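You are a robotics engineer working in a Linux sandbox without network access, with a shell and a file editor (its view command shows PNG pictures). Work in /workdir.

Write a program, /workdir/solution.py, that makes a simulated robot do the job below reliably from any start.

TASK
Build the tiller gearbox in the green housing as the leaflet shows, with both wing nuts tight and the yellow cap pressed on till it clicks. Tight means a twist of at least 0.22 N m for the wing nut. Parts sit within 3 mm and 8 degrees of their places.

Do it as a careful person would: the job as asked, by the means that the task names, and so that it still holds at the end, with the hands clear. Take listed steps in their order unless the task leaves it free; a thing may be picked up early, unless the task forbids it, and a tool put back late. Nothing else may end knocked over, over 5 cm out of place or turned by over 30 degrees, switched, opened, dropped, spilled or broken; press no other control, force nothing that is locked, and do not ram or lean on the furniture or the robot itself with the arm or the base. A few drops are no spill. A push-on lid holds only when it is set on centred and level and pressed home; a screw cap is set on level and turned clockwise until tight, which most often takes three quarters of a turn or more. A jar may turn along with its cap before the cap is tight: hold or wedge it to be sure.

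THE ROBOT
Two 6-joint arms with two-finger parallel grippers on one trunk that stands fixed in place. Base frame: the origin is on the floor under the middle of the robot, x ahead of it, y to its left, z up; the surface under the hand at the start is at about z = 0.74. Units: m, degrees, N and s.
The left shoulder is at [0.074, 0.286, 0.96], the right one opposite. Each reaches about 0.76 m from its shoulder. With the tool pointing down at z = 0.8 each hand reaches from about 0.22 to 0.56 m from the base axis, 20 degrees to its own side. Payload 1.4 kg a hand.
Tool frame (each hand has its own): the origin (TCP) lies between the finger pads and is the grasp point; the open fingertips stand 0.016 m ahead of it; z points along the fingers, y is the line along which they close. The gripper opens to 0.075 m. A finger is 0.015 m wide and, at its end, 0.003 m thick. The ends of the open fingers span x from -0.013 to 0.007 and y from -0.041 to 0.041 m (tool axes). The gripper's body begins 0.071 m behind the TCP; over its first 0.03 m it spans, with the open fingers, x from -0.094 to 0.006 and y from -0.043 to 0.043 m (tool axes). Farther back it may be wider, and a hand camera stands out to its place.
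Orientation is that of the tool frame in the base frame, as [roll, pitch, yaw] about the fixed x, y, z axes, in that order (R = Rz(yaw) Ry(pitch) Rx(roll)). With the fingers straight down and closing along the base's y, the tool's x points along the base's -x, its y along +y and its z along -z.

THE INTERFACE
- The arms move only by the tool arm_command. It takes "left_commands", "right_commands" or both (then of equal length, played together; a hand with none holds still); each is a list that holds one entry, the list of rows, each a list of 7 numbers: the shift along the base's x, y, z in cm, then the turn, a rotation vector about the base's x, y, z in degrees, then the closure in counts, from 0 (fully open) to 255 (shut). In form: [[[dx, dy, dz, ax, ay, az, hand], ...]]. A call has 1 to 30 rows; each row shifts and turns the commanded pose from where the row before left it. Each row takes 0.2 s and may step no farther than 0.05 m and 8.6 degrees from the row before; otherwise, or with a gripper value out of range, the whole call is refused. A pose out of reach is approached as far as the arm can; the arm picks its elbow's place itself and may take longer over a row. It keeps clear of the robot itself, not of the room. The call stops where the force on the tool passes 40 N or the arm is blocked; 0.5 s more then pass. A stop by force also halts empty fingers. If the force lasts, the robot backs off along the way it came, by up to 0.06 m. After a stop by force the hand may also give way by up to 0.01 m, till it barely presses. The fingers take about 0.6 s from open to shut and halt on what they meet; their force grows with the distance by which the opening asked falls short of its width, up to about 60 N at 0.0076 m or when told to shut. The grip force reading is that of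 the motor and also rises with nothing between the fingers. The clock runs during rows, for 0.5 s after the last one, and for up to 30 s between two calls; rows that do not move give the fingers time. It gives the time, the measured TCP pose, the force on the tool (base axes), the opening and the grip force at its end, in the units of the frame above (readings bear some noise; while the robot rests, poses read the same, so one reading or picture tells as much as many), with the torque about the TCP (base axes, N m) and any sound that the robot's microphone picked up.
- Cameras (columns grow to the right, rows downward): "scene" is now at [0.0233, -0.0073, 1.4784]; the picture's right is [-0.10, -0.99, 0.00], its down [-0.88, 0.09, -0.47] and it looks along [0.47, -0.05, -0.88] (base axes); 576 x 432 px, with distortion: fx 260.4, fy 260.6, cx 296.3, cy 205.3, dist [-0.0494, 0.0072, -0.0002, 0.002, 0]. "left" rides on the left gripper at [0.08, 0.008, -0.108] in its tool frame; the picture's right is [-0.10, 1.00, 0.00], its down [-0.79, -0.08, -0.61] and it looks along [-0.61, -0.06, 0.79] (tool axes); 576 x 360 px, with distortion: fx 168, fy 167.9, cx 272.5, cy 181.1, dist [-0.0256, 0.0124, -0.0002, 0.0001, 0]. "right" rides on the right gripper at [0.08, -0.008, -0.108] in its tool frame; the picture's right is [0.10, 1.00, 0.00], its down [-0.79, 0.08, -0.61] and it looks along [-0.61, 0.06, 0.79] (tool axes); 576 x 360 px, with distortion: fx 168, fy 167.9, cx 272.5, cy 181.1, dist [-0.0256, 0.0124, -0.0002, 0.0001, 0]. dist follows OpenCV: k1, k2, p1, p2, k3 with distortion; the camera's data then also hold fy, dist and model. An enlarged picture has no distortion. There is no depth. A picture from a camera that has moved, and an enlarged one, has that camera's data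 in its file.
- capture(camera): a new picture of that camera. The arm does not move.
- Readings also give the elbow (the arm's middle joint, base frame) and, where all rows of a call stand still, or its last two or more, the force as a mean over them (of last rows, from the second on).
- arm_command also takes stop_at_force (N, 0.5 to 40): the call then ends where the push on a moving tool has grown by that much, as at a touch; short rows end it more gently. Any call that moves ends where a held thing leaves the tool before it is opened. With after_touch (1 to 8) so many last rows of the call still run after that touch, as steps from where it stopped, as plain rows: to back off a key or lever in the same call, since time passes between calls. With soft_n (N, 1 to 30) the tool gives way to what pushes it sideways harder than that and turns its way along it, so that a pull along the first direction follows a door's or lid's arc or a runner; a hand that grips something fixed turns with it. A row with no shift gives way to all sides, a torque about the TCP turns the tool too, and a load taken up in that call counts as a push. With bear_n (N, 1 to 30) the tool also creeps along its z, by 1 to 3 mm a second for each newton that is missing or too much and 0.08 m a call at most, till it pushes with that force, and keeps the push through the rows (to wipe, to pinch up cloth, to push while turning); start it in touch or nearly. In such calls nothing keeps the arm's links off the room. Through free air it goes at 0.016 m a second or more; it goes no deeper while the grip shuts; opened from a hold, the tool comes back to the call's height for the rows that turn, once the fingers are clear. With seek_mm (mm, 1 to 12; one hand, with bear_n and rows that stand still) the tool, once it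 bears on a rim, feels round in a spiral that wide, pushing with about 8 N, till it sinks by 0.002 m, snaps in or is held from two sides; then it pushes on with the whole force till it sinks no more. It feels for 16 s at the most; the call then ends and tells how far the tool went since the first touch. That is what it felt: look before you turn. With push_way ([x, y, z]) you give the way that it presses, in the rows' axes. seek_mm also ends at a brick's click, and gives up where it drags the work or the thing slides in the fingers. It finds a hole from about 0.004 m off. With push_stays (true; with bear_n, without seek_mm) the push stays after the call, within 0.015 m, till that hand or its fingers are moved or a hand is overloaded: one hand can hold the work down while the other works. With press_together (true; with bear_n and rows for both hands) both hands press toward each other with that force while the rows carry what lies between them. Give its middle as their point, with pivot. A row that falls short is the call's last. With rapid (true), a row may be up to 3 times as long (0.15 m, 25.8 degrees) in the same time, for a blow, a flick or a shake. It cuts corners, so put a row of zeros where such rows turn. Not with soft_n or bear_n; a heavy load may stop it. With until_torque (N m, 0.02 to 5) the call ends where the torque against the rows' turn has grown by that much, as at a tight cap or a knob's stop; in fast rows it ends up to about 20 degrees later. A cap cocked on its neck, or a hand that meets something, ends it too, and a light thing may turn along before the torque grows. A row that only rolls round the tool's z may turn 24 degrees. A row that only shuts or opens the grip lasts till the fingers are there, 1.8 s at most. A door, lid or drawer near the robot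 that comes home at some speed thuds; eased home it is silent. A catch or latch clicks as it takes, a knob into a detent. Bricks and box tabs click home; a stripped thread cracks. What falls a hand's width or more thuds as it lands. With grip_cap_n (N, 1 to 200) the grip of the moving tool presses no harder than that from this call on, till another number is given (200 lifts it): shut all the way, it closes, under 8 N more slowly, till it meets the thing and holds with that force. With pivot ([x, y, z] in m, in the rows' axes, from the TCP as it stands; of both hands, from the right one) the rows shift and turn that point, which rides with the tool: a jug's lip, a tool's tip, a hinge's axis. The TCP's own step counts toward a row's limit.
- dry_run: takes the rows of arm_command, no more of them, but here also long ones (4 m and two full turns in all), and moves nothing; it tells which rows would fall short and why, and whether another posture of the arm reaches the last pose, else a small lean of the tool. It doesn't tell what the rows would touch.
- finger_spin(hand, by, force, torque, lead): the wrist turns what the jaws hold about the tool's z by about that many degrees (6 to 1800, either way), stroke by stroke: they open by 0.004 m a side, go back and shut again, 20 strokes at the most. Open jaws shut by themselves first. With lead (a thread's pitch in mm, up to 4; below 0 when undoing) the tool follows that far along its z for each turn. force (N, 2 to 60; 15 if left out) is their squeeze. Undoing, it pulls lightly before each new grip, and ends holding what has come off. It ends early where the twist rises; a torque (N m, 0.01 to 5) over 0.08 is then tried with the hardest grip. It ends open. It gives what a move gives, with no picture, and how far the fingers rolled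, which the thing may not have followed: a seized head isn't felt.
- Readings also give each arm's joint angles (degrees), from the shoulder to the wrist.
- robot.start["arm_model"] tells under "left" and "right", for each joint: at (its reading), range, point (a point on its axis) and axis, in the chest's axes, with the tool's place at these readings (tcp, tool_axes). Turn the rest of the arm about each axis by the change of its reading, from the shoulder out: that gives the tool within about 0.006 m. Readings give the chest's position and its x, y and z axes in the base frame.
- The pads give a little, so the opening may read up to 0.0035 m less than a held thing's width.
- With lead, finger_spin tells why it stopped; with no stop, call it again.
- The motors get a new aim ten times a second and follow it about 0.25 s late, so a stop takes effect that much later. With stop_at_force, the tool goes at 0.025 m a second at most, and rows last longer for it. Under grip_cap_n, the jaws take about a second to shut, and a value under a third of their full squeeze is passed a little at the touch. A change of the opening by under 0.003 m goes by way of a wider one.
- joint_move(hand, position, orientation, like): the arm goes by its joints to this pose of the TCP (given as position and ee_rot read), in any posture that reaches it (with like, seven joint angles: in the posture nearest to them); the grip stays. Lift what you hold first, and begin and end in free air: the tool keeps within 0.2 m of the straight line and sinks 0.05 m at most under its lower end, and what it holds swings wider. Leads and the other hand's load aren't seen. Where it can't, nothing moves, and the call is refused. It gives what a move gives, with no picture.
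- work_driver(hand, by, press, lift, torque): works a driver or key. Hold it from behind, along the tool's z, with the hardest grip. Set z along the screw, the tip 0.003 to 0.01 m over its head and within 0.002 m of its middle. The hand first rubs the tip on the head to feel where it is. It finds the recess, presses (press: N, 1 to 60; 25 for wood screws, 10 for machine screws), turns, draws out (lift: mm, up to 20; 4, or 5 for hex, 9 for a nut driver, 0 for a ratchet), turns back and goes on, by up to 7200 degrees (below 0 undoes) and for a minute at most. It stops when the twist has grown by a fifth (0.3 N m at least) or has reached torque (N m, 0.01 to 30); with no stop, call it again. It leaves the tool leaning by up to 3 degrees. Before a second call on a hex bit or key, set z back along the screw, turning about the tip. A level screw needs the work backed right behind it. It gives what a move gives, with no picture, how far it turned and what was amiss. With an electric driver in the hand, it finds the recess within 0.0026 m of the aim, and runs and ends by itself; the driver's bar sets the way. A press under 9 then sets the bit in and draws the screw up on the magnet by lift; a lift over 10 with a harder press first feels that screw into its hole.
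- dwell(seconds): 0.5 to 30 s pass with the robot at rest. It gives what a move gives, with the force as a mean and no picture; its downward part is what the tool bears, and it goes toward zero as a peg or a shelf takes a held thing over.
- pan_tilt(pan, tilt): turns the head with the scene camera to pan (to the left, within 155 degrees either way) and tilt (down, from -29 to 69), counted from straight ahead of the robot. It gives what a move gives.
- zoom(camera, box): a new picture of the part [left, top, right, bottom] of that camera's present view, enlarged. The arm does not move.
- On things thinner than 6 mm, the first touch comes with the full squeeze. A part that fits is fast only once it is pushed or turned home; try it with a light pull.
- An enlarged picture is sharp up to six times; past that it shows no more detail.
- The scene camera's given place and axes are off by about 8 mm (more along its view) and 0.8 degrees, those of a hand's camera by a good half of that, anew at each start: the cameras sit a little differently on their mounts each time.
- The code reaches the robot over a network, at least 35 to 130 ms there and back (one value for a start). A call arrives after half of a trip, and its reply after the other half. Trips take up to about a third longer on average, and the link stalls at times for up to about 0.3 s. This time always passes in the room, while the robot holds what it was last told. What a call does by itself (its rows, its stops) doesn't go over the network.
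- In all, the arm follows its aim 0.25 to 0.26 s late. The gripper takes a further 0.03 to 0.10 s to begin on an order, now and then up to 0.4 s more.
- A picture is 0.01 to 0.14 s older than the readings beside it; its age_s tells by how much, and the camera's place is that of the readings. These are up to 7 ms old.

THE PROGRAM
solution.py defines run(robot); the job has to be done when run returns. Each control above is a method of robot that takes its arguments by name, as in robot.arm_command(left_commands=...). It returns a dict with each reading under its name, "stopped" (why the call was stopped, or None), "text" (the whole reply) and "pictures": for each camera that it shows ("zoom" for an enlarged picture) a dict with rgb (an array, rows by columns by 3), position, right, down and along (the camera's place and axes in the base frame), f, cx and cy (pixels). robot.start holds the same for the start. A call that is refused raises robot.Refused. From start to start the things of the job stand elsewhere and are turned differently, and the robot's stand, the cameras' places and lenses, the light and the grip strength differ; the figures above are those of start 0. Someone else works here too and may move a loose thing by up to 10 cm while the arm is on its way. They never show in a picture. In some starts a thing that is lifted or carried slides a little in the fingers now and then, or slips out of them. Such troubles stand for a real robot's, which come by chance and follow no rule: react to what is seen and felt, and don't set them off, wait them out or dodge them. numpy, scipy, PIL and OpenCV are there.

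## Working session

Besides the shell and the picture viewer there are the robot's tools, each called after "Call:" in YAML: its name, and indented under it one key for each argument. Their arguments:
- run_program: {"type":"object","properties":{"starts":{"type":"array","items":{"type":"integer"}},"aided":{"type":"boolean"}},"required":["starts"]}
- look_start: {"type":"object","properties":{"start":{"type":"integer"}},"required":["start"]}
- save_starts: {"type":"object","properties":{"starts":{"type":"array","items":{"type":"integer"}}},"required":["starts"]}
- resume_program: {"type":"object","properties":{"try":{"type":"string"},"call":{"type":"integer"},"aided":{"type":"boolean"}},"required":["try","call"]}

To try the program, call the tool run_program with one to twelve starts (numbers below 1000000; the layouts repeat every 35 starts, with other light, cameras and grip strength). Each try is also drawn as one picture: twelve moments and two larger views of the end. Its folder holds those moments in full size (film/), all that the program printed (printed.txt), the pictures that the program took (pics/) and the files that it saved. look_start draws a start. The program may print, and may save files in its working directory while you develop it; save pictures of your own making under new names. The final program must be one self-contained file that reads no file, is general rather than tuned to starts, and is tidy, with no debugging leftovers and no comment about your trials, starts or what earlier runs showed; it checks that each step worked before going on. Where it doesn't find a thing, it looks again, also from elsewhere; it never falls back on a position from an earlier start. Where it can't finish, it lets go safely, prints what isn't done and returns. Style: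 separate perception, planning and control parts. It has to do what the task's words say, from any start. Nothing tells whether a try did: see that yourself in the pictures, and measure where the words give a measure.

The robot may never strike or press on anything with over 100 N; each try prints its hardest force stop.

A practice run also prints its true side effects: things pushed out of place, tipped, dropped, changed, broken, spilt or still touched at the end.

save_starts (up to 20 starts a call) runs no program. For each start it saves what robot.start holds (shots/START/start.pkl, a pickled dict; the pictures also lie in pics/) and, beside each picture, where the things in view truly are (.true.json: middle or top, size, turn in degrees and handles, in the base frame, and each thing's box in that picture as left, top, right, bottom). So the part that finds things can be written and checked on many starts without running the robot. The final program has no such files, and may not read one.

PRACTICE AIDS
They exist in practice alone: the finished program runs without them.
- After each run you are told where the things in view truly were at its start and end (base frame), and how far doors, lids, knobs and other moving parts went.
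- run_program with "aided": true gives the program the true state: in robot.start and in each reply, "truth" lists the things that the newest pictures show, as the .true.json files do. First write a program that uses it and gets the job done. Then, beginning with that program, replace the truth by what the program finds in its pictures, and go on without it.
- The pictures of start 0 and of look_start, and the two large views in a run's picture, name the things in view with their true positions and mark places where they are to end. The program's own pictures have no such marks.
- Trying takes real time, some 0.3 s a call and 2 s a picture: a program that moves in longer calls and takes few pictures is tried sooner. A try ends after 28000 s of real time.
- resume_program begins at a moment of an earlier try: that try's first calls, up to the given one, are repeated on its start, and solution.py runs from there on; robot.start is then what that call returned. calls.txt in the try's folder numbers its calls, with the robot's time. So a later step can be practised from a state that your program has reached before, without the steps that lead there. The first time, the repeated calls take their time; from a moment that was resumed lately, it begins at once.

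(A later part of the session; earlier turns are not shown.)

View /workdir/runs/024_start3/film.png

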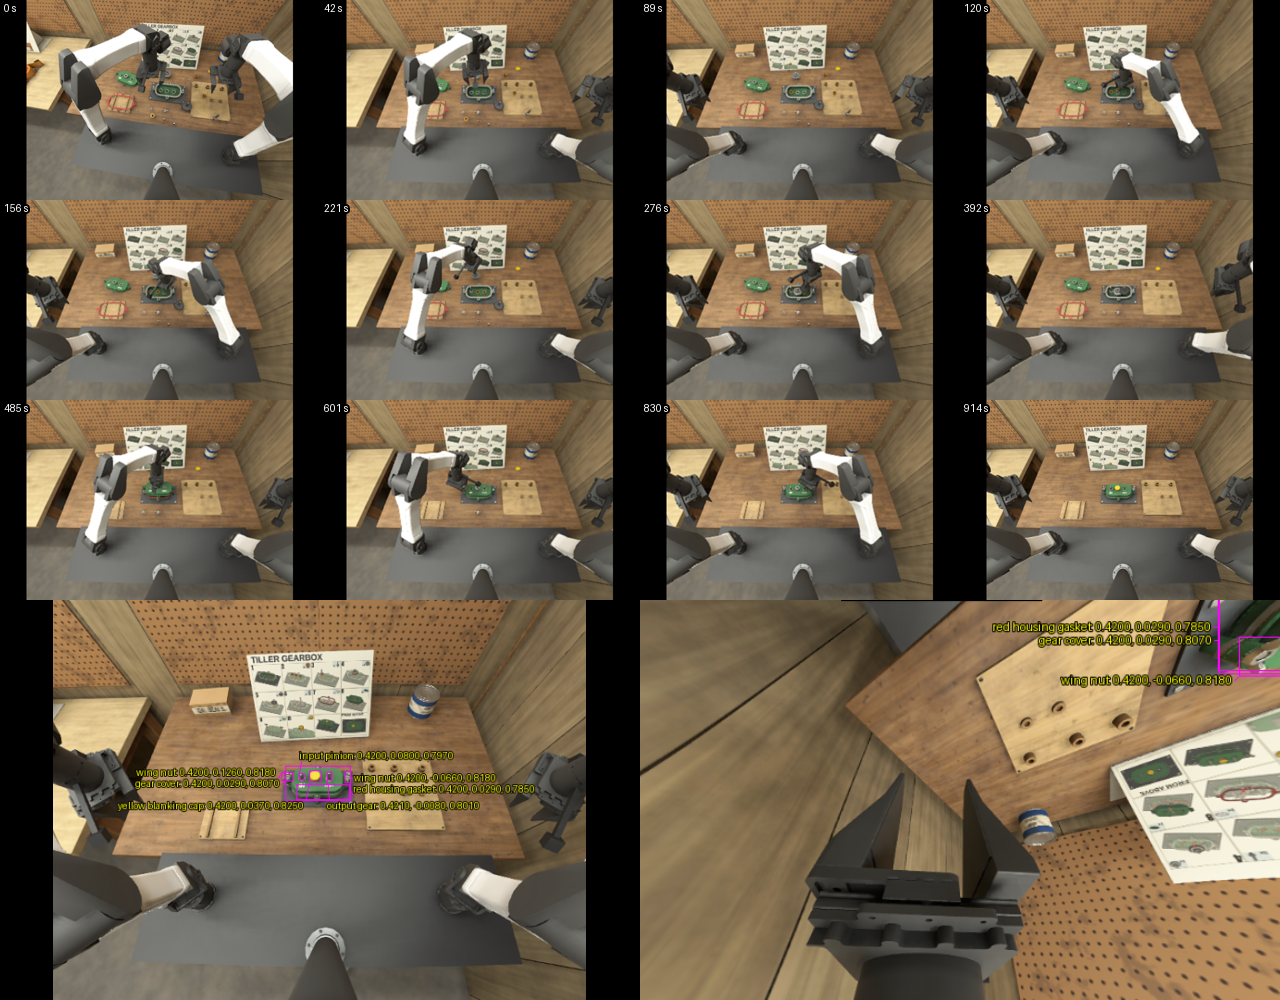

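```bash
cd /workdir; ls; wc -l src/*
```

```text
dev
keep
pics
runs
shots
solution.py
src
start0
tools
view
   141 src/a_geometry.py
   179 src/b_solids.py
   139 src/c_parts.py
    61 src/c_robot.py
    66 src/c_seats.py
   228 src/d_vision.py
   305 src/e_scene.py
    85 src/f_kinematics.py
   256 src/g_planner.py
   236 src/h_arm.py
   391 src/i_handling.py
   101 src/j_job.py
  2188 total
```

```bash
cd /workdir; cat src/h_arm.py src/i_handling.py
```

```text
# ======================================================================================
# Control: cameras and arms
# ======================================================================================

class Camera:
    """Takes enlarged pictures of places in the room."""

    def __init__(self, robot, name, picture):
        self.robot, self.name = robot, name
        self.f, self.centre = picture["f"], np.array([picture["cx"], picture["cy"]])
        self.size = np.array(picture["rgb"].shape[1::-1], float)

    def zoom(self, camera_pose, point, half_width):
        """A picture round a point, at least half_width wide to each side of it."""
        p = apply(inv(camera_pose), point)
        half = np.clip(self.f * half_width / max(p[2], 0.03), self.size[0] / 13, self.size[0] / 3) * self.size / self.size[0]
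        slope = p[:2] / max(p[2], 0.03)
        middle = np.clip(slope * (1 - 0.03 * min(slope @ slope, 2)) * self.f + self.centre, half, self.size - half)
        box = np.r_[middle - half, middle + half].tolist()
        return self.robot.zoom(camera=self.name, box=box)["pictures"]["zoom"]


class Head:
    """The scene camera, held in one direction."""

    def __init__(self, robot):
        robot.pan_tilt(pan=0, tilt=62)
        picture = robot.capture(camera="scene")["pictures"]["scene"]
        self.camera, self.pose = Camera(robot, "scene", picture), stated_pose(picture)

    def look(self, point, half_width):
        return View(self.camera.zoom(self.pose, point, half_width), self.pose)

    def level(self, T):
        """Correct the camera's pose so that a thing seen at T stands level on the table; returns its pose then."""
        seen = inv(self.pose) @ T
        self.pose = turned_about(self.pose, self.pose[:3, 3], swing(T[:3, 2], UP))
        along = self.pose[:3, 2]
        self.pose = shifted(self.pose, along * (TABLE_Z - (self.pose @ seen)[2, 3]) / along[2])
        return self.pose @ seen


class Arm:
    """One arm. Poses given to it are true ones: it learns from pictures how far its joints are from their readings."""

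    ROW_SHIFT, ROW_TURN = 0.04, 8.0
    # How large its errors may be: lasting offsets of the joints, the base frame's place, and the joints' play.
    DOUBT = np.r_[np.radians([1, 1, 1.5, 2, 2, 2]), freedom((9, 9, 3), (0.25, 0.25, 0.8)),
                  np.radians([0.15, 0.15, 0.2, 0.35, 0.35, 0.5])]
    STICKING, FADING = np.radians([0.3, 0.6, -1.1, 0.5, 0.4, 0.4]), (1.4, -1.25, 1.1, -0.9, 0.6, -0.3, 0)

    def __init__(self, robot, side):
        start = robot.start
        self.robot, self.side = robot, side
        self.kinematics = Kinematics(start["arm_model"][side], start["chest position"])
        self.camera = Camera(robot, side, start["pictures"][side])
        self.errors, self.doubt = np.zeros(18), np.diag(self.DOUBT ** 2)
        self.closure, self.sag, self.heard = 0, np.zeros(6), ""
        self.note(start)
        self.aim, self.last_seen = self.read, self.joints
        self.stated_mount = inv(self.read) @ stated_pose(start["pictures"][side])
        self.mount = self.stated_mount
        outward = np.sign(self.kinematics.base[1])
        self.home = pose((0.218, outward * 0.423, 1.03), tool_rotation(outward * 38, 15))

    def note(self, reply):
        rotation = Rotation.from_euler("xyz", reply[self.side + "_ee_rot"], degrees=True).as_matrix()
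        self.read = pose(reply[self.side + "_position"], rotation)
        self.joints = np.radians(reply[self.side + "_joint angles"])[Kinematics.JOINTS]
        self.opening = reply[self.side + "_gripper_width"]
        self.force = np.array(reply[self.side + "_ft_force"])
        self.torque = np.array(reply[self.side + "_ft_torque"])
        self.heard += str(reply.get("heard") or "")
        if reply.get("heard") or reply.get("stopped"): LOG("HEARD", reply.get("heard"), str(reply.get("stopped"))[:90])

    @property
    def offsets(self):
        return self.errors[:6] + self.errors[12:]

    @property
    def frame(self):
        """Where the robot's base frame lies in the frame of the survey."""
        return stepped(np.eye(4), self.errors[6:12])

    def true_pose(self, q):
        return self.frame @ self.kinematics.forward(q + self.offsets)

    @property
    def T(self):
        """Where the tool truly is."""
        return self.true_pose(self.joints) @ inv(self.kinematics.forward(self.joints)) @ self.read

    def solve(self, T):
        """The joint readings at which the tool truly has each pose."""
        return self.kinematics.inverse(inv(self.frame) @ T) - self.offsets

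    def aim_for(self, T, shake=0.0):
        """The commanded pose that brings the tool to a true pose; shake adds a share of the joints' sticking."""
        q = self.solve(T) + self.sag + shake * self.STICKING
        if np.isnan(q).any():
            raise Trouble("a pose is out of reach")
        return self.kinematics.forward(q)

    def miss(self, T, point):
        """How far a point of the tool is from where the pose T puts it."""
        return apply(T, point) - apply(self.T, point)

    # ---------------------------------------------------------------- pictures

    def look(self, point, half_width):
        picture = self.camera.zoom(self.T @ self.mount, point, half_width)
        self.read = stated_pose(picture) @ inv(self.stated_mount)
        view = View(picture, self.T @ self.mount)
        view.blockers = [(Gripper(self.opening), self.T)]
        return view

    def calibrate(self):
        """Find how the camera sits on the hand, from the open fingers."""
        self.note(self.robot.dwell(seconds=0.5))
        picture = self.camera.zoom(self.mount, np.zeros(3), 0.07)
        self.mount = self.stated_mount = inv(self.read) @ stated_pose(picture)
        view, fingers = View(picture, self.mount), Gripper(self.opening)
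        fit = locate(view, fingers, [shifted(np.eye(4), self.mount[:3, 2] * d * MM) for d in (-6, 0, 6)], 0.012,
                     freedom(5, 0.4), keep=4)
        if fit.score > 0.45:
            self.mount = inv(fit.T) @ self.stated_mount
        return fit.score > 0.45

    def reconcile(self, expected, seen, middle, doubt):
        """Share the gap between a thing's expected pose and the one that the arm makes it out to have.

        `doubt` is the gap's covariance, about the thing's middle, for a faultless arm. Returns the motion
        that corrects all that was just seen.
        """
        moved = np.degrees(np.abs(self.joints - self.last_seen).max())
        if moved > 0.05:
            kept = np.r_[np.ones(12), np.full(6, 0.7 * np.exp(-moved / 25))]
            self.errors, self.last_seen = self.errors * kept, self.joints
            self.doubt = self.doubt * np.outer(kept, kept) + np.diag((1.001 - kept ** 2) * self.DOUBT ** 2)
        before, point = self.T, apply(seen, middle)
        by_joints = self.kinematics.jacobian(self.joints + self.offsets, apply(inv(self.frame), point))
        by_frame = np.eye(6)
        by_frame[:3, 3:] = np.cross(np.eye(3), point).T
        J = np.c_[by_joints, by_frame, by_joints]
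        gain = self.doubt @ J.T @ np.linalg.inv(J @ self.doubt @ J.T + doubt)
        self.errors = self.errors + gain @ difference(expected @ pose(middle), seen @ pose(middle))
        self.doubt = self.doubt - gain @ J @ self.doubt
        return self.T @ inv(before)

    # ---------------------------------------------------------------- motion

    def rows_to(self, target, last, pace):
        """Commanded poses, a row apart, on a straight line."""
        shift, angle = gap(target, last)
        n = max(1, int(np.ceil(max(shift / self.ROW_SHIFT, angle / self.ROW_TURN) / pace)))
        return [blend(last, target, (k + 1) / n) for k in range(n)]

    def send(self, steps, **options):
        """Play rows through commanded poses; a number among them is a row that sets the fingers to that opening."""
        rows, last = [], self.aim
        for step in steps:
            if np.ndim(step) == 0:
                self.closure, step = closure_for(step), last
            for aim in self.rows_to(step, last, 3 if options.get("rapid") else 1.05):
                change, last = difference(aim, last), aim
                rows.append((aim, [*(change[:3] * 100).tolist(), *np.degrees(change[3:]).tolist(), self.closure]))
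        for first in range(0, len(rows), 30):
            aims, batch = zip(*rows[first:first + 30])
            try:
                reply = self.robot.arm_command(**{self.side + "_commands": [list(batch)]}, **options)
            except self.robot.Refused as refusal:
                raise Trouble(f"a move was refused: {refusal}")
            self.note(reply)
            short = "out of reach" in reply["text"]
            self.aim = self.read if reply["stopped"] or short else aims[-1]
            if short:
                raise Trouble("the arm fell short of a pose")
            if reply["stopped"]:
                break
        return reply

    def rows_through(self, path, pace=1.0, start=None):
        """Commanded poses, a row apart, on straight lines through true poses."""
        aims = [self.aim if start is None else start]
        for target in path:
            aims += self.rows_to(self.aim_for(target), aims[-1], pace)
        return aims[1:]

    def follow(self, steps, **options):
        """Play rows that nothing should stop."""
        reply = self.send(steps, **options)
        if reply["stopped"]:
            raise Trouble("the arm was stopped: " + str(reply["stopped"]))

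    def move(self, path, pace=1.0):
        """Go through true poses in free air."""
        self.follow(self.rows_through(path, pace))

    def swing_home(self):
        """Go from the pose at the start, high over the table, to where the arm hides nothing."""
        ends = self.joints, self.solve(self.home)
        self.move(self.true_pose(np.linspace(*ends, 2 + int(np.degrees(np.abs(ends[1] - ends[0])).max() / 6))[1:]))

    def learn(self, T, share):
        """Take a share of what is missing to the pose T for the joints' sag."""
        self.sag += share * np.nan_to_num(self.solve(T) - self.solve(self.T)).clip(-0.04, 0.04)

    def place(self, path, pace=0.25):
        """Move, and end with a fading shake that frees the joints from their friction."""
        self.follow(self.rows_through(path, pace) + [self.aim_for(path[-1], shake) for shake in self.FADING])

    def settle(self, path, points, within):
        """Move in free air, and correct the aim until some points of the tool are in place."""
        for share in (0.7, 0.5, 0.35, 0.3):
            self.place(path)
            path = path[-1:]
            self.learn(path[0], share)
            LOG("settle", (self.miss(path[0], points) / MM).round(1).ravel())
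            if np.linalg.norm(self.miss(path[0], points) * [1, 1, 0.4], axis=-1).max() < within:
                break

    def lower(self, T, point, until=0.0, most_lag=4 * MM):
        """Go straight down to `until` above the pose T, or till something bears the tool; returns the height left."""
        left = level = -self.miss(T, point)[2]
        while left - level < most_lag and left > until:
            self.follow([self.aim_for(raised(T, level - 7 * MM * min(k / 4, 1)), shake)
                         for k, shake in enumerate((1.0, -1.0, 1.0, -0.8, 0.4, 0), 1)])
            level, left = level - 7 * MM, -self.miss(T, point)[2]
            LOG("lower", "left %.1f level %.1f" % (left / MM, level / MM), (self.miss(T, point)[:2] / MM).round(1), self.force)
        return left


def closure_for(opening):
    return int(np.clip(round(255 * (1 - opening / (FULL_OPENING * MM))), 0, 255))


# ======================================================================================
# Control: handling one part
# ======================================================================================

# Where to try a part that is held up: mm aside, the direction from the camera's line of sight, degrees of turn.
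TAPS = [(0, 0, 0), (0, 0, 0), (1.3, 0, 0), (1.3, 180, 0), (1.2, 90, 0.6), (1.2, 270, -0.6), (2.3, 0, 0), (2.3, 180, 0),
        (1.2, 90, -0.6), (1.2, 270, 0.6), (2.2, 50, 0), (2.2, 230, 0), (2.2, 130, 0), (2.2, 310, 0)]


class Hand:
    """An arm at work on the bench, steered by its camera."""

    def __init__(self, arm, head, bench, planner):
        self.arm, self.head, self.bench, self.planner = arm, head, bench, planner
        self.part = self.held = self.hold = self.source = None
        self.aligned = False

    # ---------------------------------------------------------------- looking

    def fix(self, around=None):
        """Look at the housing and take from it where the tool truly is."""
        arm, housing = self.arm, self.bench.housing
        wide = not self.aligned or self.part and self.part.kind is COVER
        view = arm.look(housing.middle if around is None else around, 0.2 if wide else 0.125)
        view.blockers += [(part.shape, part.T) for part in self.bench.loose if part is not self.part]
        view.blockers += [(self.part.shape, arm.T @ self.held)] if self.part else []
        shape, sigma = self.bench.assembly(), freedom(20, 8)
        fit = refine([view], shape, housing.T, sigma, (8, 5, 3, 2)) if self.aligned else Fit(housing.T)
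        if fit.score < 0.55:
            guesses = [raised(turned_about(housing.T, housing.middle, turn(UP, a)), z)
                       for a in (-5, -2.5, 0, 2.5, 5) for z in (-0.02, 0, 0.02)]
            rough = locate(view, shape, guesses, 0.06, sigma, keep=5)
            fit = max(fit, refine([view], shape, rough.T, sigma, (10, 6, 4, 3, 2)), key=lambda f: f.score)
        LOG("fix", "%.2f" % fit.score, fit.count, (difference(fit.T, housing.T) * [1e3, 1e3, 1e3, 57, 57, 57]).round(1), (np.sqrt(np.diag(fit.doubt)) * [1e3, 1e3, 1e3, 57, 57, 57]).round(2))
        if fit.score < 0.4:
            raise Trouble("the hand's camera does not find the housing")
        arm.reconcile(housing.T, fit.T, shape.middle, fit.doubt)
        self.aligned = True
        view.pose, view.blockers = arm.T @ arm.mount, [(Gripper(arm.opening), arm.T)]
        return view

    def find(self, part, within, sigma):
        """Search the hand camera's picture for a part near its known pose."""
        view = self.arm.look(part.middle, max(part.shape.reach + within, 0.03) * 1.5)
        fit = follow_part(self.bench.furnish(view, [part]), part.kind, part.T, within, sigma)
        fit.T = part.kind.alike(fit.T, part.T)
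        LOG("find", part.kind.name, "%.2f" % fit.score, fit.count, (difference(fit.T, part.T) * [1e3, 1e3, 1e3, 57, 57, 57]).round(1))
        return fit

    def sight(self, part, within):
        """Look at a loose part and bring its pose and the arm's into agreement."""
        lean = 1.5 if min(part.tilt, 180 - part.tilt) < 6 else 8
        fit = self.find(part, within, freedom(8, (lean, lean, 10)))
        if fit.score < 0.4:
            raise Lost("the " + part.kind.name + " is not where it was seen")
        doubt = np.diag(freedom((3, 3, 2), (2 * lean, 2 * lean, 30)) ** 2)
< truncated lines 295-328 >
....held = fit.T

    # ---------------------------------------------------------------- moving

    def travel(self, goal, opening=None):
        """Go to a pose by a clear way, with the fingers at an opening if they are empty."""
        arm = self.arm
        path = self.planner.route(arm, goal, max(opening or 0, arm.opening), self.part, self.part and self.held)
        arm.closure = arm.closure if opening is None else closure_for(opening)
        arm.move(path + [goal])

    def align(self):
        """Learn the arm's errors from looks at the housing in several postures."""
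        middle, base = self.bench.housing.middle, self.arm.kinematics.base
        for yaw, pitch in ((45, 0), (0, 25), (-45, 10)):
            R = tool_rotation(heading(middle - base) + yaw * np.sign(base[1]), pitch)
            goal = pose(middle + 0.17 * UP + R[:, 0] * [0.03, 0.03, 0] - R[:, 2] * [0.13, 0.13, 0], R)
            self.travel(self.arm.true_pose(self.planner.lifted(self.arm, goal, 0)))
            self.fix()

    def park(self):
        if np.linalg.norm(self.arm.miss(self.arm.home, np.zeros(3))) > 0.04:
            self.travel(self.arm.home)

    def pick(self, transfer):
        """Take a part and lift it clear of what it stood on; returns False if it lies too unlike the plan for that."""
        arm, part, hold, grip = self.arm, transfer.part, transfer.hold, transfer.grip
        opening = self.planner.opening(part, part.T @ grip, hold)
        self.travel(backed(part.T @ grip, BACK_OFF), opening)
        planned = part.T
        self.sight(part, 0.02)
        shift, angle = gap(part.T, planned)
        if shift > 0.014 or angle > 9:
            return False
        if np.linalg.norm(arm.miss(backed(part.T @ grip, BACK_OFF), hold.pad)) > 7 * MM:
            arm.move([backed(part.T @ grip, BACK_OFF - 0.008)], 0.3)
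            self.sight(part, 0.005)
        arm.settle([backed(part.T @ grip, d) for d in (0.022, 0)], hold.pad, 1.3 * MM)
        held = inv(arm.T) @ part.T
        if np.linalg.norm(arm.miss(part.T @ grip, hold.pad)) < 5 * MM:
            arm.follow([0])
        LOG("gripped %.1f of %.1f" % (arm.opening / MM, hold.width / MM))
        if not -4 * MM < arm.opening - hold.width < 2 * MM:
            self.back_off(opening)
            raise Lost("the fingers missed the " + part.kind.name)
        self.part, self.hold, self.source = part, hold, part.T
        self.held = shifted(held, [0, -apply(held, hold.at)[1], 0])
        up = raised(arm.T, LIFT)
        for _ in range(2):
            arm.move([up], 0.2)
            arm.learn(up, 0.6)
            if arm.miss(up, hold.pad)[2] < 6 * MM:
                break
        self.inspect()
        return True

    def back_off(self, opening):
        """Stop pressing, open the fingers and draw them back."""
        arm, here = self.arm, self.arm.T
        arm.sag = np.zeros(6)
        eased = arm.rows_through([here], 0.3)
        arm.follow(eased + [opening] + arm.rows_through([backed(here, BACK_OFF)] * 2, 0.25, eased[-1]))

    def release(self):
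        self.part.T, self.part = self.arm.T @ self.held, None
        self.back_off(self.hold.width + 7 * MM)

    def put_down(self, goal):
        """Lower the held part till it is borne, and let go of it."""
        arm, part = self.arm, self.part
        self.travel(raised(goal, LIFT) @ inv(self.held))
        arm.settle([raised(goal, 8 * MM) @ inv(self.held)], self.held[:3, 3], 2 * MM)
        arm.lower(goal @ inv(self.held), self.held[:3, 3], -8 * MM)
        self.release()
        part.T = goal if goal is self.source else come_to_rest(part.kind, part.T)

    def withdraw(self):
        """Get clear of whatever the hand was at, with the part if that is still in the fingers."""
        arm = self.arm
        if self.part:
            arm.send([0])
            if arm.opening < self.hold.width - 5 * MM:
                self.bench.forget(self.part)
                self.part = None
        if self.part:
            arm.sag = np.zeros(6)
            arm.move([arm.true_pose(self.planner.lifted(arm, arm.T, min(arm.T[2, 3] + 0.05, TABLE_Z + 0.16)))], 0.25)
        elif hand_room(arm.T, arm.opening, self.bench.things) < 0.011:
            self.back_off(min(arm.opening + 7 * MM, 0.06))

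    def scan(self, goal, point):
        """Look at a place from close by; returns doubtful finds."""
        self.travel(goal, 0.075)
        return self.bench.detect([self.arm.look(point, 0.16)])

    def meshed(self, seat, goal):
        """The goal with the held gear turned so that its teeth fall between those of the gear before it."""
        if seat.kind not in MESHES:
            return goal
        kind, there, here = MESHES[seat.kind]
        before, line = next(part for part in self.bench.parts if part.kind is kind), self.bench.housing.T
        wanted = 180 + 180 / here + spin_between(before.T, line) * there / here
        return goal @ spun(wrap(wanted + spin_between(goal, line), 360 / here))

    def bring(self, transfer):
        """Bring the held part over its seat; returns the goal, turned as the part and the hand need it."""
        seat, goal = transfer.seat, transfer.goal
        if not seat.spins:
            goal = self.meshed(seat, goal @ spun(spin_between(goal, goal @ transfer.grip @ self.held)))
        self.travel(raised(goal, seat.travel + 0.011) @ inv(self.held))
        self.measure()
        return self.meshed(seat, goal)

    def measure(self):
        """Find anew where the held part is against the housing."""
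        self.inspect()
        self.fix()
        if self.part.kind is COVER:
            self.witness()

    def aside(self, reach, angle):
        """A level shift by some mm, at an angle to the camera's line of sight to the held part."""
        sight = self.arm.T[:3, :3] @ (self.held[:3, 3] - self.arm.mount[:3, 3])
        return turn(UP, heading(sight) + angle) @ [reach * MM, 0, 0]

    def feel_in(self, seat, goal, until):
        """Lower the held part to `until` above its goal. Where it is held up, lift it and try a little aside."""
        arm, level, taps = self.arm, seat.travel, 0
        ends = np.array([(-STUD_X, 0, 0), (STUD_X, 0, 0)] if seat.spins else [(0, 0, 0)]) * MM
        for _ in range(16):
            reach, angle, spin = TAPS[taps % len(TAPS)]
            if seat.kind in MESHES and level < 0.013:
                reach, spin = 0, wrap(taps * 0.382, 1) * seat.kind.period
            elif not seat.spins:
                spin = 0
            target = shifted(goal, self.aside(reach, angle)) @ spun(spin)
            if level > seat.travel - 3 * MM:
                arm.settle([raised(target, seat.travel + 3.5 * MM) @ inv(self.held)], apply(self.held, ends), 0.9 * MM)
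            else:
                arm.place([raised(target, level + (6 if seat.spins else 3.5) * MM) @ inv(self.held)])
            if taps < 2 or seat.spins:
                self.measure()
            left = arm.lower(target @ inv(self.held), self.held[:3, 3], min(until, 0.8 * MM))
            if left < until:
                return
            level, taps = left, 1 if left < level - 4 * MM and taps else taps + 1
            LOG("held up at %.1f" % (left / MM))
        raise Trouble("the " + seat.name + " does not go in")

    def check(self, part, seat, goal):
        """See whether a part that was let go sits on its seat; if it does not seem to, look from elsewhere."""
        middle, found = apply(goal, part.shape.middle), Fit(part.T, 0.4)
        for look in range(3):
            if look:
                self.travel(self.planner.vantage(self.arm, middle))
            view = self.bench.furnish(self.fix(middle), [part])
            fit = max((fit_part([view], part.kind, raised(goal, z * MM), freedom((0.7, 0.7, 4), (2, 2, 6)), spans=(6, 4, 3, 2))
                       for z in (0, 4, 8)), key=lambda f: f.score)
            off = difference(fit.T, goal)
            LOG("check %.2f" % fit.score, fit.count, (off * [1e3, 1e3, 1e3, 57, 57, 57]).round(1))
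            if fit.score > 0.4 and np.linalg.norm(off[:2]) < 2.5 * MM and off[2] < 2 * MM and angle_between(fit.T[:3, 2], UP) < 6:
                part.T, part.seat = small_wheel(view, fit.T) if part.kind is DOUBLE else fit.T, seat
                return
            found = max(found, fit, key=lambda f: f.score)
        part.T = found.T
        raise Trouble("the " + seat.name + " is not on its seat")

    def press_home(self):
        """Press the held part down ever harder until it clicks."""
        arm, aim = self.arm, self.arm.aim
        for depth in np.arange(8, 57, 8) * MM:
            clicked = "snap" in arm.heard
            arm.follow([raised(aim, -depth)])
            LOG("press", depth / MM, arm.force)
            if clicked:
                return
        raise Trouble("the " + self.part.kind.name + " does not click")

    def insert(self, transfer):
        """Set the held part on its seat, fasten it if it needs that, and let go of it."""
        part, seat, goal = self.part, transfer.seat, self.bring(transfer)
        if seat.kind is NUT:
            goal = NutTurner(self, goal, transfer.stroke).screw_on(seat)
        else:
            self.arm.heard = ""
            self.feel_in(seat, goal, seat.drop)
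            if seat.kind is CAP:
                self.press_home()
            self.release()
        self.check(part, seat, goal)


class NutTurner:
    """Turns a wing nut down its stud, stroke by stroke. Angles run clockwise from where the hand sets the nut on."""

    REST, LEAD, TORQUE = 7.5 * MM, 1.25 * MM, 0.3

    def __init__(self, hand, goal, stroke):
        self.hand, self.arm, self.nut, self.goal = hand, hand.arm, hand.part, goal
        self.long_end = 187 if stroke == LONG_STROKE else 97
        self.angle = self.turned = 0.0

    @property
    def place(self):
        """The nut's pose on the stud if it had sunk as far as it has, but not turned."""
        return raised(self.goal, max(self.REST - self.LEAD * self.turned / 360, 0))

    def tool(self, angle, rise=0.0):
        return raised(self.place, rise) @ spun(-angle) @ inv(self.hand.held)

    def swing(self, end, rise, opening=None, most=20, **options):
        """Set the fingers and swing the hand about the stud by `most` degrees a row; tells whether a twist stopped it."""
        arm = self.arm
        q = arm.solve(np.array([self.tool(angle) for angle in np.linspace(self.angle, end, 13)]))
        travel = np.degrees(np.abs(np.diff(np.nan_to_num(q), axis=0)).sum(0)) / [5, 5, 5, 7, 7, 20]
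        angles = np.linspace(self.angle, end, 2 + int(max(*travel, abs(end - self.angle) / most)))
        steps = [] if opening is None else [arm.aim_for(self.tool(self.angle, MM)), opening]
        stopped = arm.send(steps + [arm.aim_for(self.tool(a, rise)) for a in angles[1:]], rapid=True, **options)["stopped"]
        self.angle = angles.mean() + spin_between(arm.T @ self.hand.held, self.goal @ spun(-angles.mean()))
        LOG("swing to %.0f: %.0f" % (end, self.angle), "turned %.0f" % self.turned, "w %.1f" % (arm.opening / MM), (arm.miss(self.tool(self.angle), self.hand.held[:3, 3]) / MM).round(1), arm.force, arm.torque)
        if stopped and "torque" not in stopped:
            raise Trouble("the arm was stopped: " + stopped)
        return bool(stopped)

    def twist(self, end, opening, most=20, press=2.5 * MM):
        """Grip the nut and turn it; tells whether it went tight."""
        start = self.angle
        tight = self.swing(end, -press, opening, most, until_torque=self.TORQUE)
        self.turned += self.angle - start
        return tight

    def look(self):
        """Correct the count of turns by how the wings stand; returns by how much the nut lagged."""
        expected, sigma = self.place @ spun(-self.turned), freedom((3, 3, 1.5), (2, 2, 10))
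        view = self.hand.bench.furnish(self.arm.look(apply(expected, NUT.shape.middle), 0.035), [self.nut])
        for spins in ((0, 10), np.arange(0, 180, 12)):
            fit = max((refine([view], NUT.shape, expected @ spun(spin), sigma, (8, 5, 3, 2)) for spin in spins),
                      key=lambda f: f.score)
            if fit.score > 0.45:
                break
        lag = wrap(spin_between(expected, fit.T) - 60, 180) + 60
        LOG("   nut %.2f" % fit.score, ((fit.T[:3, 3] - self.goal[:3, 3]) / MM).round(1), "lag %.0f" % lag)
        if fit.score < 0.3:
            raise Lost("the wing nut is not on its stud")
        self.turned -= lag
        self.nut.T = self.place @ spun(-self.turned)
        return lag

    def start_thread(self, seat):
        """Set the held nut on the stud and give it a first stroke; a light pull tells whether it has caught."""
        arm, hand = self.arm, self.hand
        for reach, angle, _ in TAPS[:8]:
            target = shifted(self.goal, hand.aside(reach, angle))
            arm.settle([raised(target, seat.travel + 3.5 * MM) @ inv(hand.held)], hand.held[:3, 3], 0.9 * MM)
            hand.measure()
            arm.lower(target @ inv(hand.held), hand.held[:3, 3], 2 * MM)
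            self.angle = self.turned = 0.0
            cocked = self.twist(self.long_end, None, 12, 5 * MM)
            low = arm.T[2, 3]
            arm.place([self.tool(self.angle, 0.012)])
            LOG("pull: rose %.1f" % ((arm.T[2, 3] - low) / MM), arm.force)
            if arm.T[2, 3] - low < 6 * MM and not cocked:
                return
            self.swing(0, 0.012)
        raise Trouble("the " + seat.name + " does not catch on its thread")

    def run_down(self):
        """Turn the nut on till a slow stroke with the full squeeze finds it tight."""
        skew, snug = heading(inv(self.hand.held)[:3, 1]) - 90, False
        for _ in range(70):
            start, by_hub = (skew + self.turned) % 90, (skew + self.turned) % 180 < 90
            self.swing(start, MM, NUT_OPENING)
            lag = self.look()
            if abs(lag) > 9:
                snug |= lag > 25
            elif not snug:
                snug = self.twist(self.long_end, 0) if by_hub else self.twist(97, 0.033)
            elif self.twist(start + 30, 0, 2.5):
                return
            else:
                snug = False
        raise Trouble("the wing nut does not go tight")

    def screw_on(self, seat):
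        """Returns the nut's pose when it is tight. After a mishap the hand backs off, looks and comes again."""
        hand = self.hand
        self.start_thread(seat)
        hand.part = None
        for tries_left in (2, 1, 0):
            try:
                self.run_down()
                hand.back_off(NUT_OPENING)
                return self.goal @ spun(-self.turned)
            except Trouble as trouble:
                LOG("nut trouble", trouble)
                if not tries_left:
                    raise
            hand.back_off(NUT_OPENING)
            hand.fix()
            self.arm.settle([self.tool(self.angle, rise) for rise in (0.025, MM)], hand.held[:3, 3], 1.5 * MM)
```

```bash
cd /workdir; sed -n 55,100p src/i_handling.py; cat src/j_job.py; cat src/c_seats.py
```

```text
        fit = self.find(part, within, freedom(8, (lean, lean, 10)))
        if fit.score < 0.4:
            raise Lost("the " + part.kind.name + " is not where it was seen")
        doubt = np.diag(freedom((3, 3, 2), (2 * lean, 2 * lean, 30)) ** 2)
        if np.linalg.norm(fit.T[:2, 3] - part.T[:2, 3]) > 0.014 or angle_between(fit.T[:3, 2], part.T[:3, 2]) > 9:
            doubt *= 100
        part.T = self.arm.reconcile(part.T, fit.T, part.shape.middle, doubt) @ fit.T

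    def witness(self):
        """Let the scene camera tell where a large held part is, since that hides the housing from the hand."""
        arm, housing, shape, T = self.arm, self.bench.housing, self.part.shape, self.arm.T @ self.held
        view = self.head.look(housing.middle + 0.03 * UP, 0.14)
        view.blockers = [(Gripper(arm.opening), arm.T), (shape, T)]
        base = refine([view], self.bench.assembly(), housing.T, freedom(0.5, 0.02), (3, 2))
        view.pose = housing.T @ inv(base.T) @ view.pose
        fit = refine([view], shape, T, freedom(3, 1.5), (10, 6, 4, 3, 2), but=T)
        LOG("witness %.2f %.2f" % (base.score, fit.score), fit.count, (difference(base.T, housing.T)[:3] / MM).round(1), (difference(fit.T, T) * [1e3, 1e3, 1e3, 57, 57, 57]).round(1), (np.sqrt(np.diag(fit.doubt)) * [1e3, 1e3, 1e3, 57, 57, 57]).round(2))
        if fit.score > 0.3:
            arm.reconcile(fit.T, T, shape.middle, fit.doubt + np.diag(freedom(0.2, 0.1) ** 2))

    def inspect(self):
        """Measure how the part sits in the fingers; it may have slid, swung or turned between the pads."""
        arm, part, sigma = self.arm, self.part, freedom((3, 1, 3), (2, 6, 6))
        if arm.opening < self.hold.width - 5 * MM:
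            raise Lost("the " + part.kind.name + " has slipped out of the fingers")
        view = arm.look(apply(arm.T @ self.held, part.shape.middle), part.shape.reach * 1.5 + 0.006)
        view.pose, view.blockers = arm.mount, [(Gripper(self.hold.width), np.eye(4))]
        fit = follow_part(view, part.kind, self.held, 0.006, sigma)
        if fit.score < 0.47:
            step = min(np.degrees(5 * MM / part.shape.reach), 10)
            guesses = [turned_about(self.held, self.hold.pad, turn([0, 1, 0], k * step)) for k in range(-5, 6)]
            guesses += [self.held @ spun(spin) for spin in range(-45, 46, 10) if part.kind is NUT]
            wider = find_part(view, part.kind, guesses, 0.012, sigma, normal=None)
            fit = wider if wider.score > fit.score + 0.03 else fit
        fit.T = part.kind.alike(fit.T, self.held)
        LOG("held", part.kind.name, "%.2f" % fit.score, fit.count, (difference(fit.T, self.held) * [1e3, 1e3, 1e3, 57, 57, 57]).round(1))
        if fit.score > 0.35:
            self.held = fit.T

    # ---------------------------------------------------------------- moving

    def travel(self, goal, opening=None):
        """Go to a pose by a clear way, with the fingers at an opening if they are empty."""
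        arm = self.arm
        path = self.planner.route(arm, goal, max(opening or 0, arm.opening), self.part, self.part and self.held)
        arm.closure = arm.closure if opening is None else closure_for(opening)


# ======================================================================================
# The job
# ======================================================================================

class Job:
    """Fills the seats in the leaflet's order, and starts afresh from a look round when a step goes wrong."""

    def __init__(self, robot):
        arms = [Arm(robot, side) for side in ("left", "right")]
        for arm in arms:
            arm.swing_home()
            arm.calibrate()
        head = Head(robot)
        self.survey = Survey(head)
        self.bench = self.survey.bench
        self.planner = Planner(self.bench, arms)
        self.hands = {arm: Hand(arm, head, self.bench, self.planner) for arm in arms}

    def hand_of(self, arm):
        """A hand that is ready for work, with the other one out of its way."""
        for other in self.hands.values():
            if other.arm is not arm:
                other.park()
        if not self.hands[arm].aligned:
            self.hands[arm].align()
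        return self.hands[arm]

    def take_stock(self, thorough):
        """Find all loose parts, from close by where the scene camera does not show them."""
        bench = self.bench
        for hand in self.hands.values():
            hand.park()
        doubtful, spots = self.survey.look_round()
        LOG("stock", *["%s %.2f %s t%.0f;" % (p.kind.name, p.score, p.middle, p.tilt) for p in bench.loose])
        for point in bench.hiding_places([part.middle for part in doubtful] + spots, thorough):
            if not any(bench.missing(kind) for kind in SMALL_KINDS):
                break
            lookout = self.planner.lookout(point)
            if lookout:
                doubtful += self.hand_of(lookout[0]).scan(lookout[1], point)
                LOG("scanned", point, [kind.name for kind in SMALL_KINDS if bench.missing(kind)])
        for part in sorted(doubtful, key=lambda part: -part.score / part.kind.sure):
            bench.add(part, 0.65)

    def step(self, seat):
        """Move one part toward filling a seat."""
        plan = self.planner.next_move(seat)
        LOG("PLAN", seat.name, plan.arm.side, "cost %.1f" % plan.cost, plan.part.kind.name, plan.part.middle, "lean %.0f" % angle_between((plan.part.T @ plan.grip)[:3, 2], -UP), "" if plan.seat else plan.goal[:3, 3])
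        hand = self.hand_of(plan.arm)
        try:
            if hand.pick(plan):
                hand.insert(plan) if plan.seat else hand.put_down(plan.goal)
        except Lost:
            self.bench.forget(plan.part)
            raise

    def free_hands(self):
        """Get both hands clear and empty."""
        for hand in self.hands.values():
            for _ in range(3):
                try:
                    hand.withdraw()
                    if hand.part:
                        hand.put_down(self.planner.resting_place(hand.arm, hand.part, hand.held, hand.source))
                    hand.park()
                    break
                except Trouble as trouble:
                    print(f"While getting clear: {trouble}.")

    def fill(self, seat):
        """Work at a seat till its part is in place, or till too much has gone wrong; tells whether it is filled."""
        troubles, stale = 0, False
        for _ in range(20):
            self.planner.whim = 2.0 * min(troubles, 3)
            try:
                if stale or not any(part.kind is seat.kind for part in self.bench.loose):
                    self.take_stock(thorough=troubles > 1)
                stale = False
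                self.step(seat)
            except Trouble as trouble:
                print(f"At the {seat.name}: {trouble}.")
                LOG("TROUBLE", seat.name, trouble)
                troubles, stale = troubles + 1, True
                self.free_hands()
            if self.bench.filled(seat) or troubles > 7:
                break
        return self.bench.filled(seat)


def run(robot):
    left = list(SEATS)
    try:
        job = Job(robot)
        while left and job.fill(left[0]):
            left.pop(0)
        job.free_hands()
    except Trouble as trouble:
        print("Giving up:", trouble)
    print("Not done: " + ", ".join(seat.name for seat in left) if left else "The gearbox is built.")


class Hold:
    """A place where the fingers can take a part, in mm. They close square to the z of `axes` in the part's frame.

    at: the point between the pads. span: how far the touched line runs from there along that z, to both sides.
    pad: how far toward the camera, and how far behind the fingertips, that point lies.
    spins: the headings that the hand may have about that z; any, if empty. spare: the least gap to each open finger.
    """

    def __init__(self, at, width, span, pad, spins=(), cost=0.0, pitches=(-180, 180), axes=np.eye(3), spare=3.5):
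        self.at, self.width, self.spins, self.cost = np.array(at) * MM, width * MM, tuple(spins), cost
        self.opening = (width + 2 * spare) * MM
        self.pad, self.pitches, self.axes = np.array([pad[0], 0, TIP_Z - pad[1]]) * MM, pitches, axes
        self.line = self.at + np.outer(np.linspace(-span, span, 7) * MM, axes[:, 2])

    def grips(self, spins, pitches):
        """The tool's pose in the part's frame for each spin and pitch."""
        about = np.array([pose(self.at, self.axes @ turn(UP, spin)) for spin in spins])
        return about[:, None] @ np.array([pose(rotation=tool_rotation(0, pitch)) for pitch in pitches]) @ pose(-self.pad)


def tip_holds(z, width, span, cost=0.0, **limits):
    """Holds near the ends of the fingers: in the middle, deeper, and toward either corner for a pitched hand."""
    pads = (((0, 3.5), 0), ((-1, 6), 0.2), ((3, 3.5), 0.3), ((-3, 3.5), 0.3), ((-3.5, 2.5), 0.4), ((-3, 8), 0.4))
    return [Hold((0, 0, z), width, span, pad, cost=cost + extra, **limits) for pad, extra in pads]


ALONG_WINGS = np.array([0, 180, 15, 195, -15, 165])
ASKEW_TO_WINGS = np.array([30, 210, -30, 150, 48, 228, -48, 132])
HOLDS = {
    BUSH: tip_holds(18, 25.6, 3) + tip_holds(6, 17.7, 4.5, 1.0),
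    PINION: [Hold((0, 0, 66), 11.9, 11, (-3, 10))],
    DOUBLE: [Hold((0, 0, 55), 11.9, 6.5, (-2, 7))] + tip_holds(55, 11.9, 6.5, 0.6)[2:4],
    OUTPUT: [Hold((0, 0, 73), 11.9, 11, (-3, 10))],
    DOWEL: tip_holds(18, 10, 4) + tip_holds(12, 23.8, 2.5, 1.0, spins=(0, 180), axes=turn([1, 0, 0], 90))[:1],
    GASKET: [Hold((x, y, 0.7), 8.9, 0.7, (-0.5, 3.5), (0, 180)) for x in (-28, -21, 21, 28) for y in (44.45, -44.45)],
    COVER: [Hold((SHAFT_X[1], 0, 35), 27.6, 7, (-2, 7))],
    NUT: [*tip_holds(6.5, 16, 4, spins=ALONG_WINGS)[:4],
          *(Hold((0, 0, 12.7), 37.2, 1, pad, ALONG_WINGS + 90, 1.5, (-25, 50)) for pad in ((-2.5, 8), (0, 5.5))),
          *tip_holds(6.5, 16, 4, 4.0, spins=ASKEW_TO_WINGS, spare=8.5)[:4]],
    CAP: tip_holds(6.5, 34, 4),
}


class Seat:
    """Where a part belongs, in the housing's frame in mm.

    entry: the height of the part's origin at which it first meets the gearbox. drop: how far above its seat it
    may be let go. spins: the turns about its axis that it may have there; any, if None.
    """

    def __init__(self, name, kind, at, entry, drop, spins=None):
        self.name, self.kind, self.spins = name, kind, spins
        self.T, self.travel, self.drop = pose(np.array(at) * MM), (entry - at[2]) * MM, drop * MM


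# For a gear: the gear that drives it, and the teeth of the two wheels that meet.
MESHES = {DOUBLE: (PINION, 12, 30), OUTPUT: (DOUBLE, 14, 32)}
COVER_Z = RIM_Z + GASKET_THICKNESS - 0.3
SEATS = [Seat(name + " bush", BUSH, (x, 0, 15.3), 28.5, 4) for name, x in zip(("input", "middle", "output"), SHAFT_X)]
SEATS += [Seat(kind.name, kind, (x, 0, 17.3), 37, 2.5) for kind, x in zip((PINION, DOUBLE, OUTPUT), SHAFT_X)]
SEATS += [Seat(name + " dowel", DOWEL, (0, y, 34.5), RIM_Z, 3.5) for name, y in (("far", DOWEL_Y), ("near", -DOWEL_Y))]
SEATS += [Seat("gasket", GASKET, (0, 0, RIM_Z), STUD_Z, 6, (0, 180)), Seat("cover", COVER, (0, 0, COVER_Z), 88, 2.5, (0,))]
SEATS += [Seat(name + " wing nut", NUT, (x, 0, COVER_Z + 23), STUD_Z, 0) for name, x in (("left", -STUD_X), ("right", STUD_X))]
SEATS += [Seat("cap", CAP, (SHAFT_X[1], 0, COVER_Z + 34), COVER_Z + 43, 4.5)]
```

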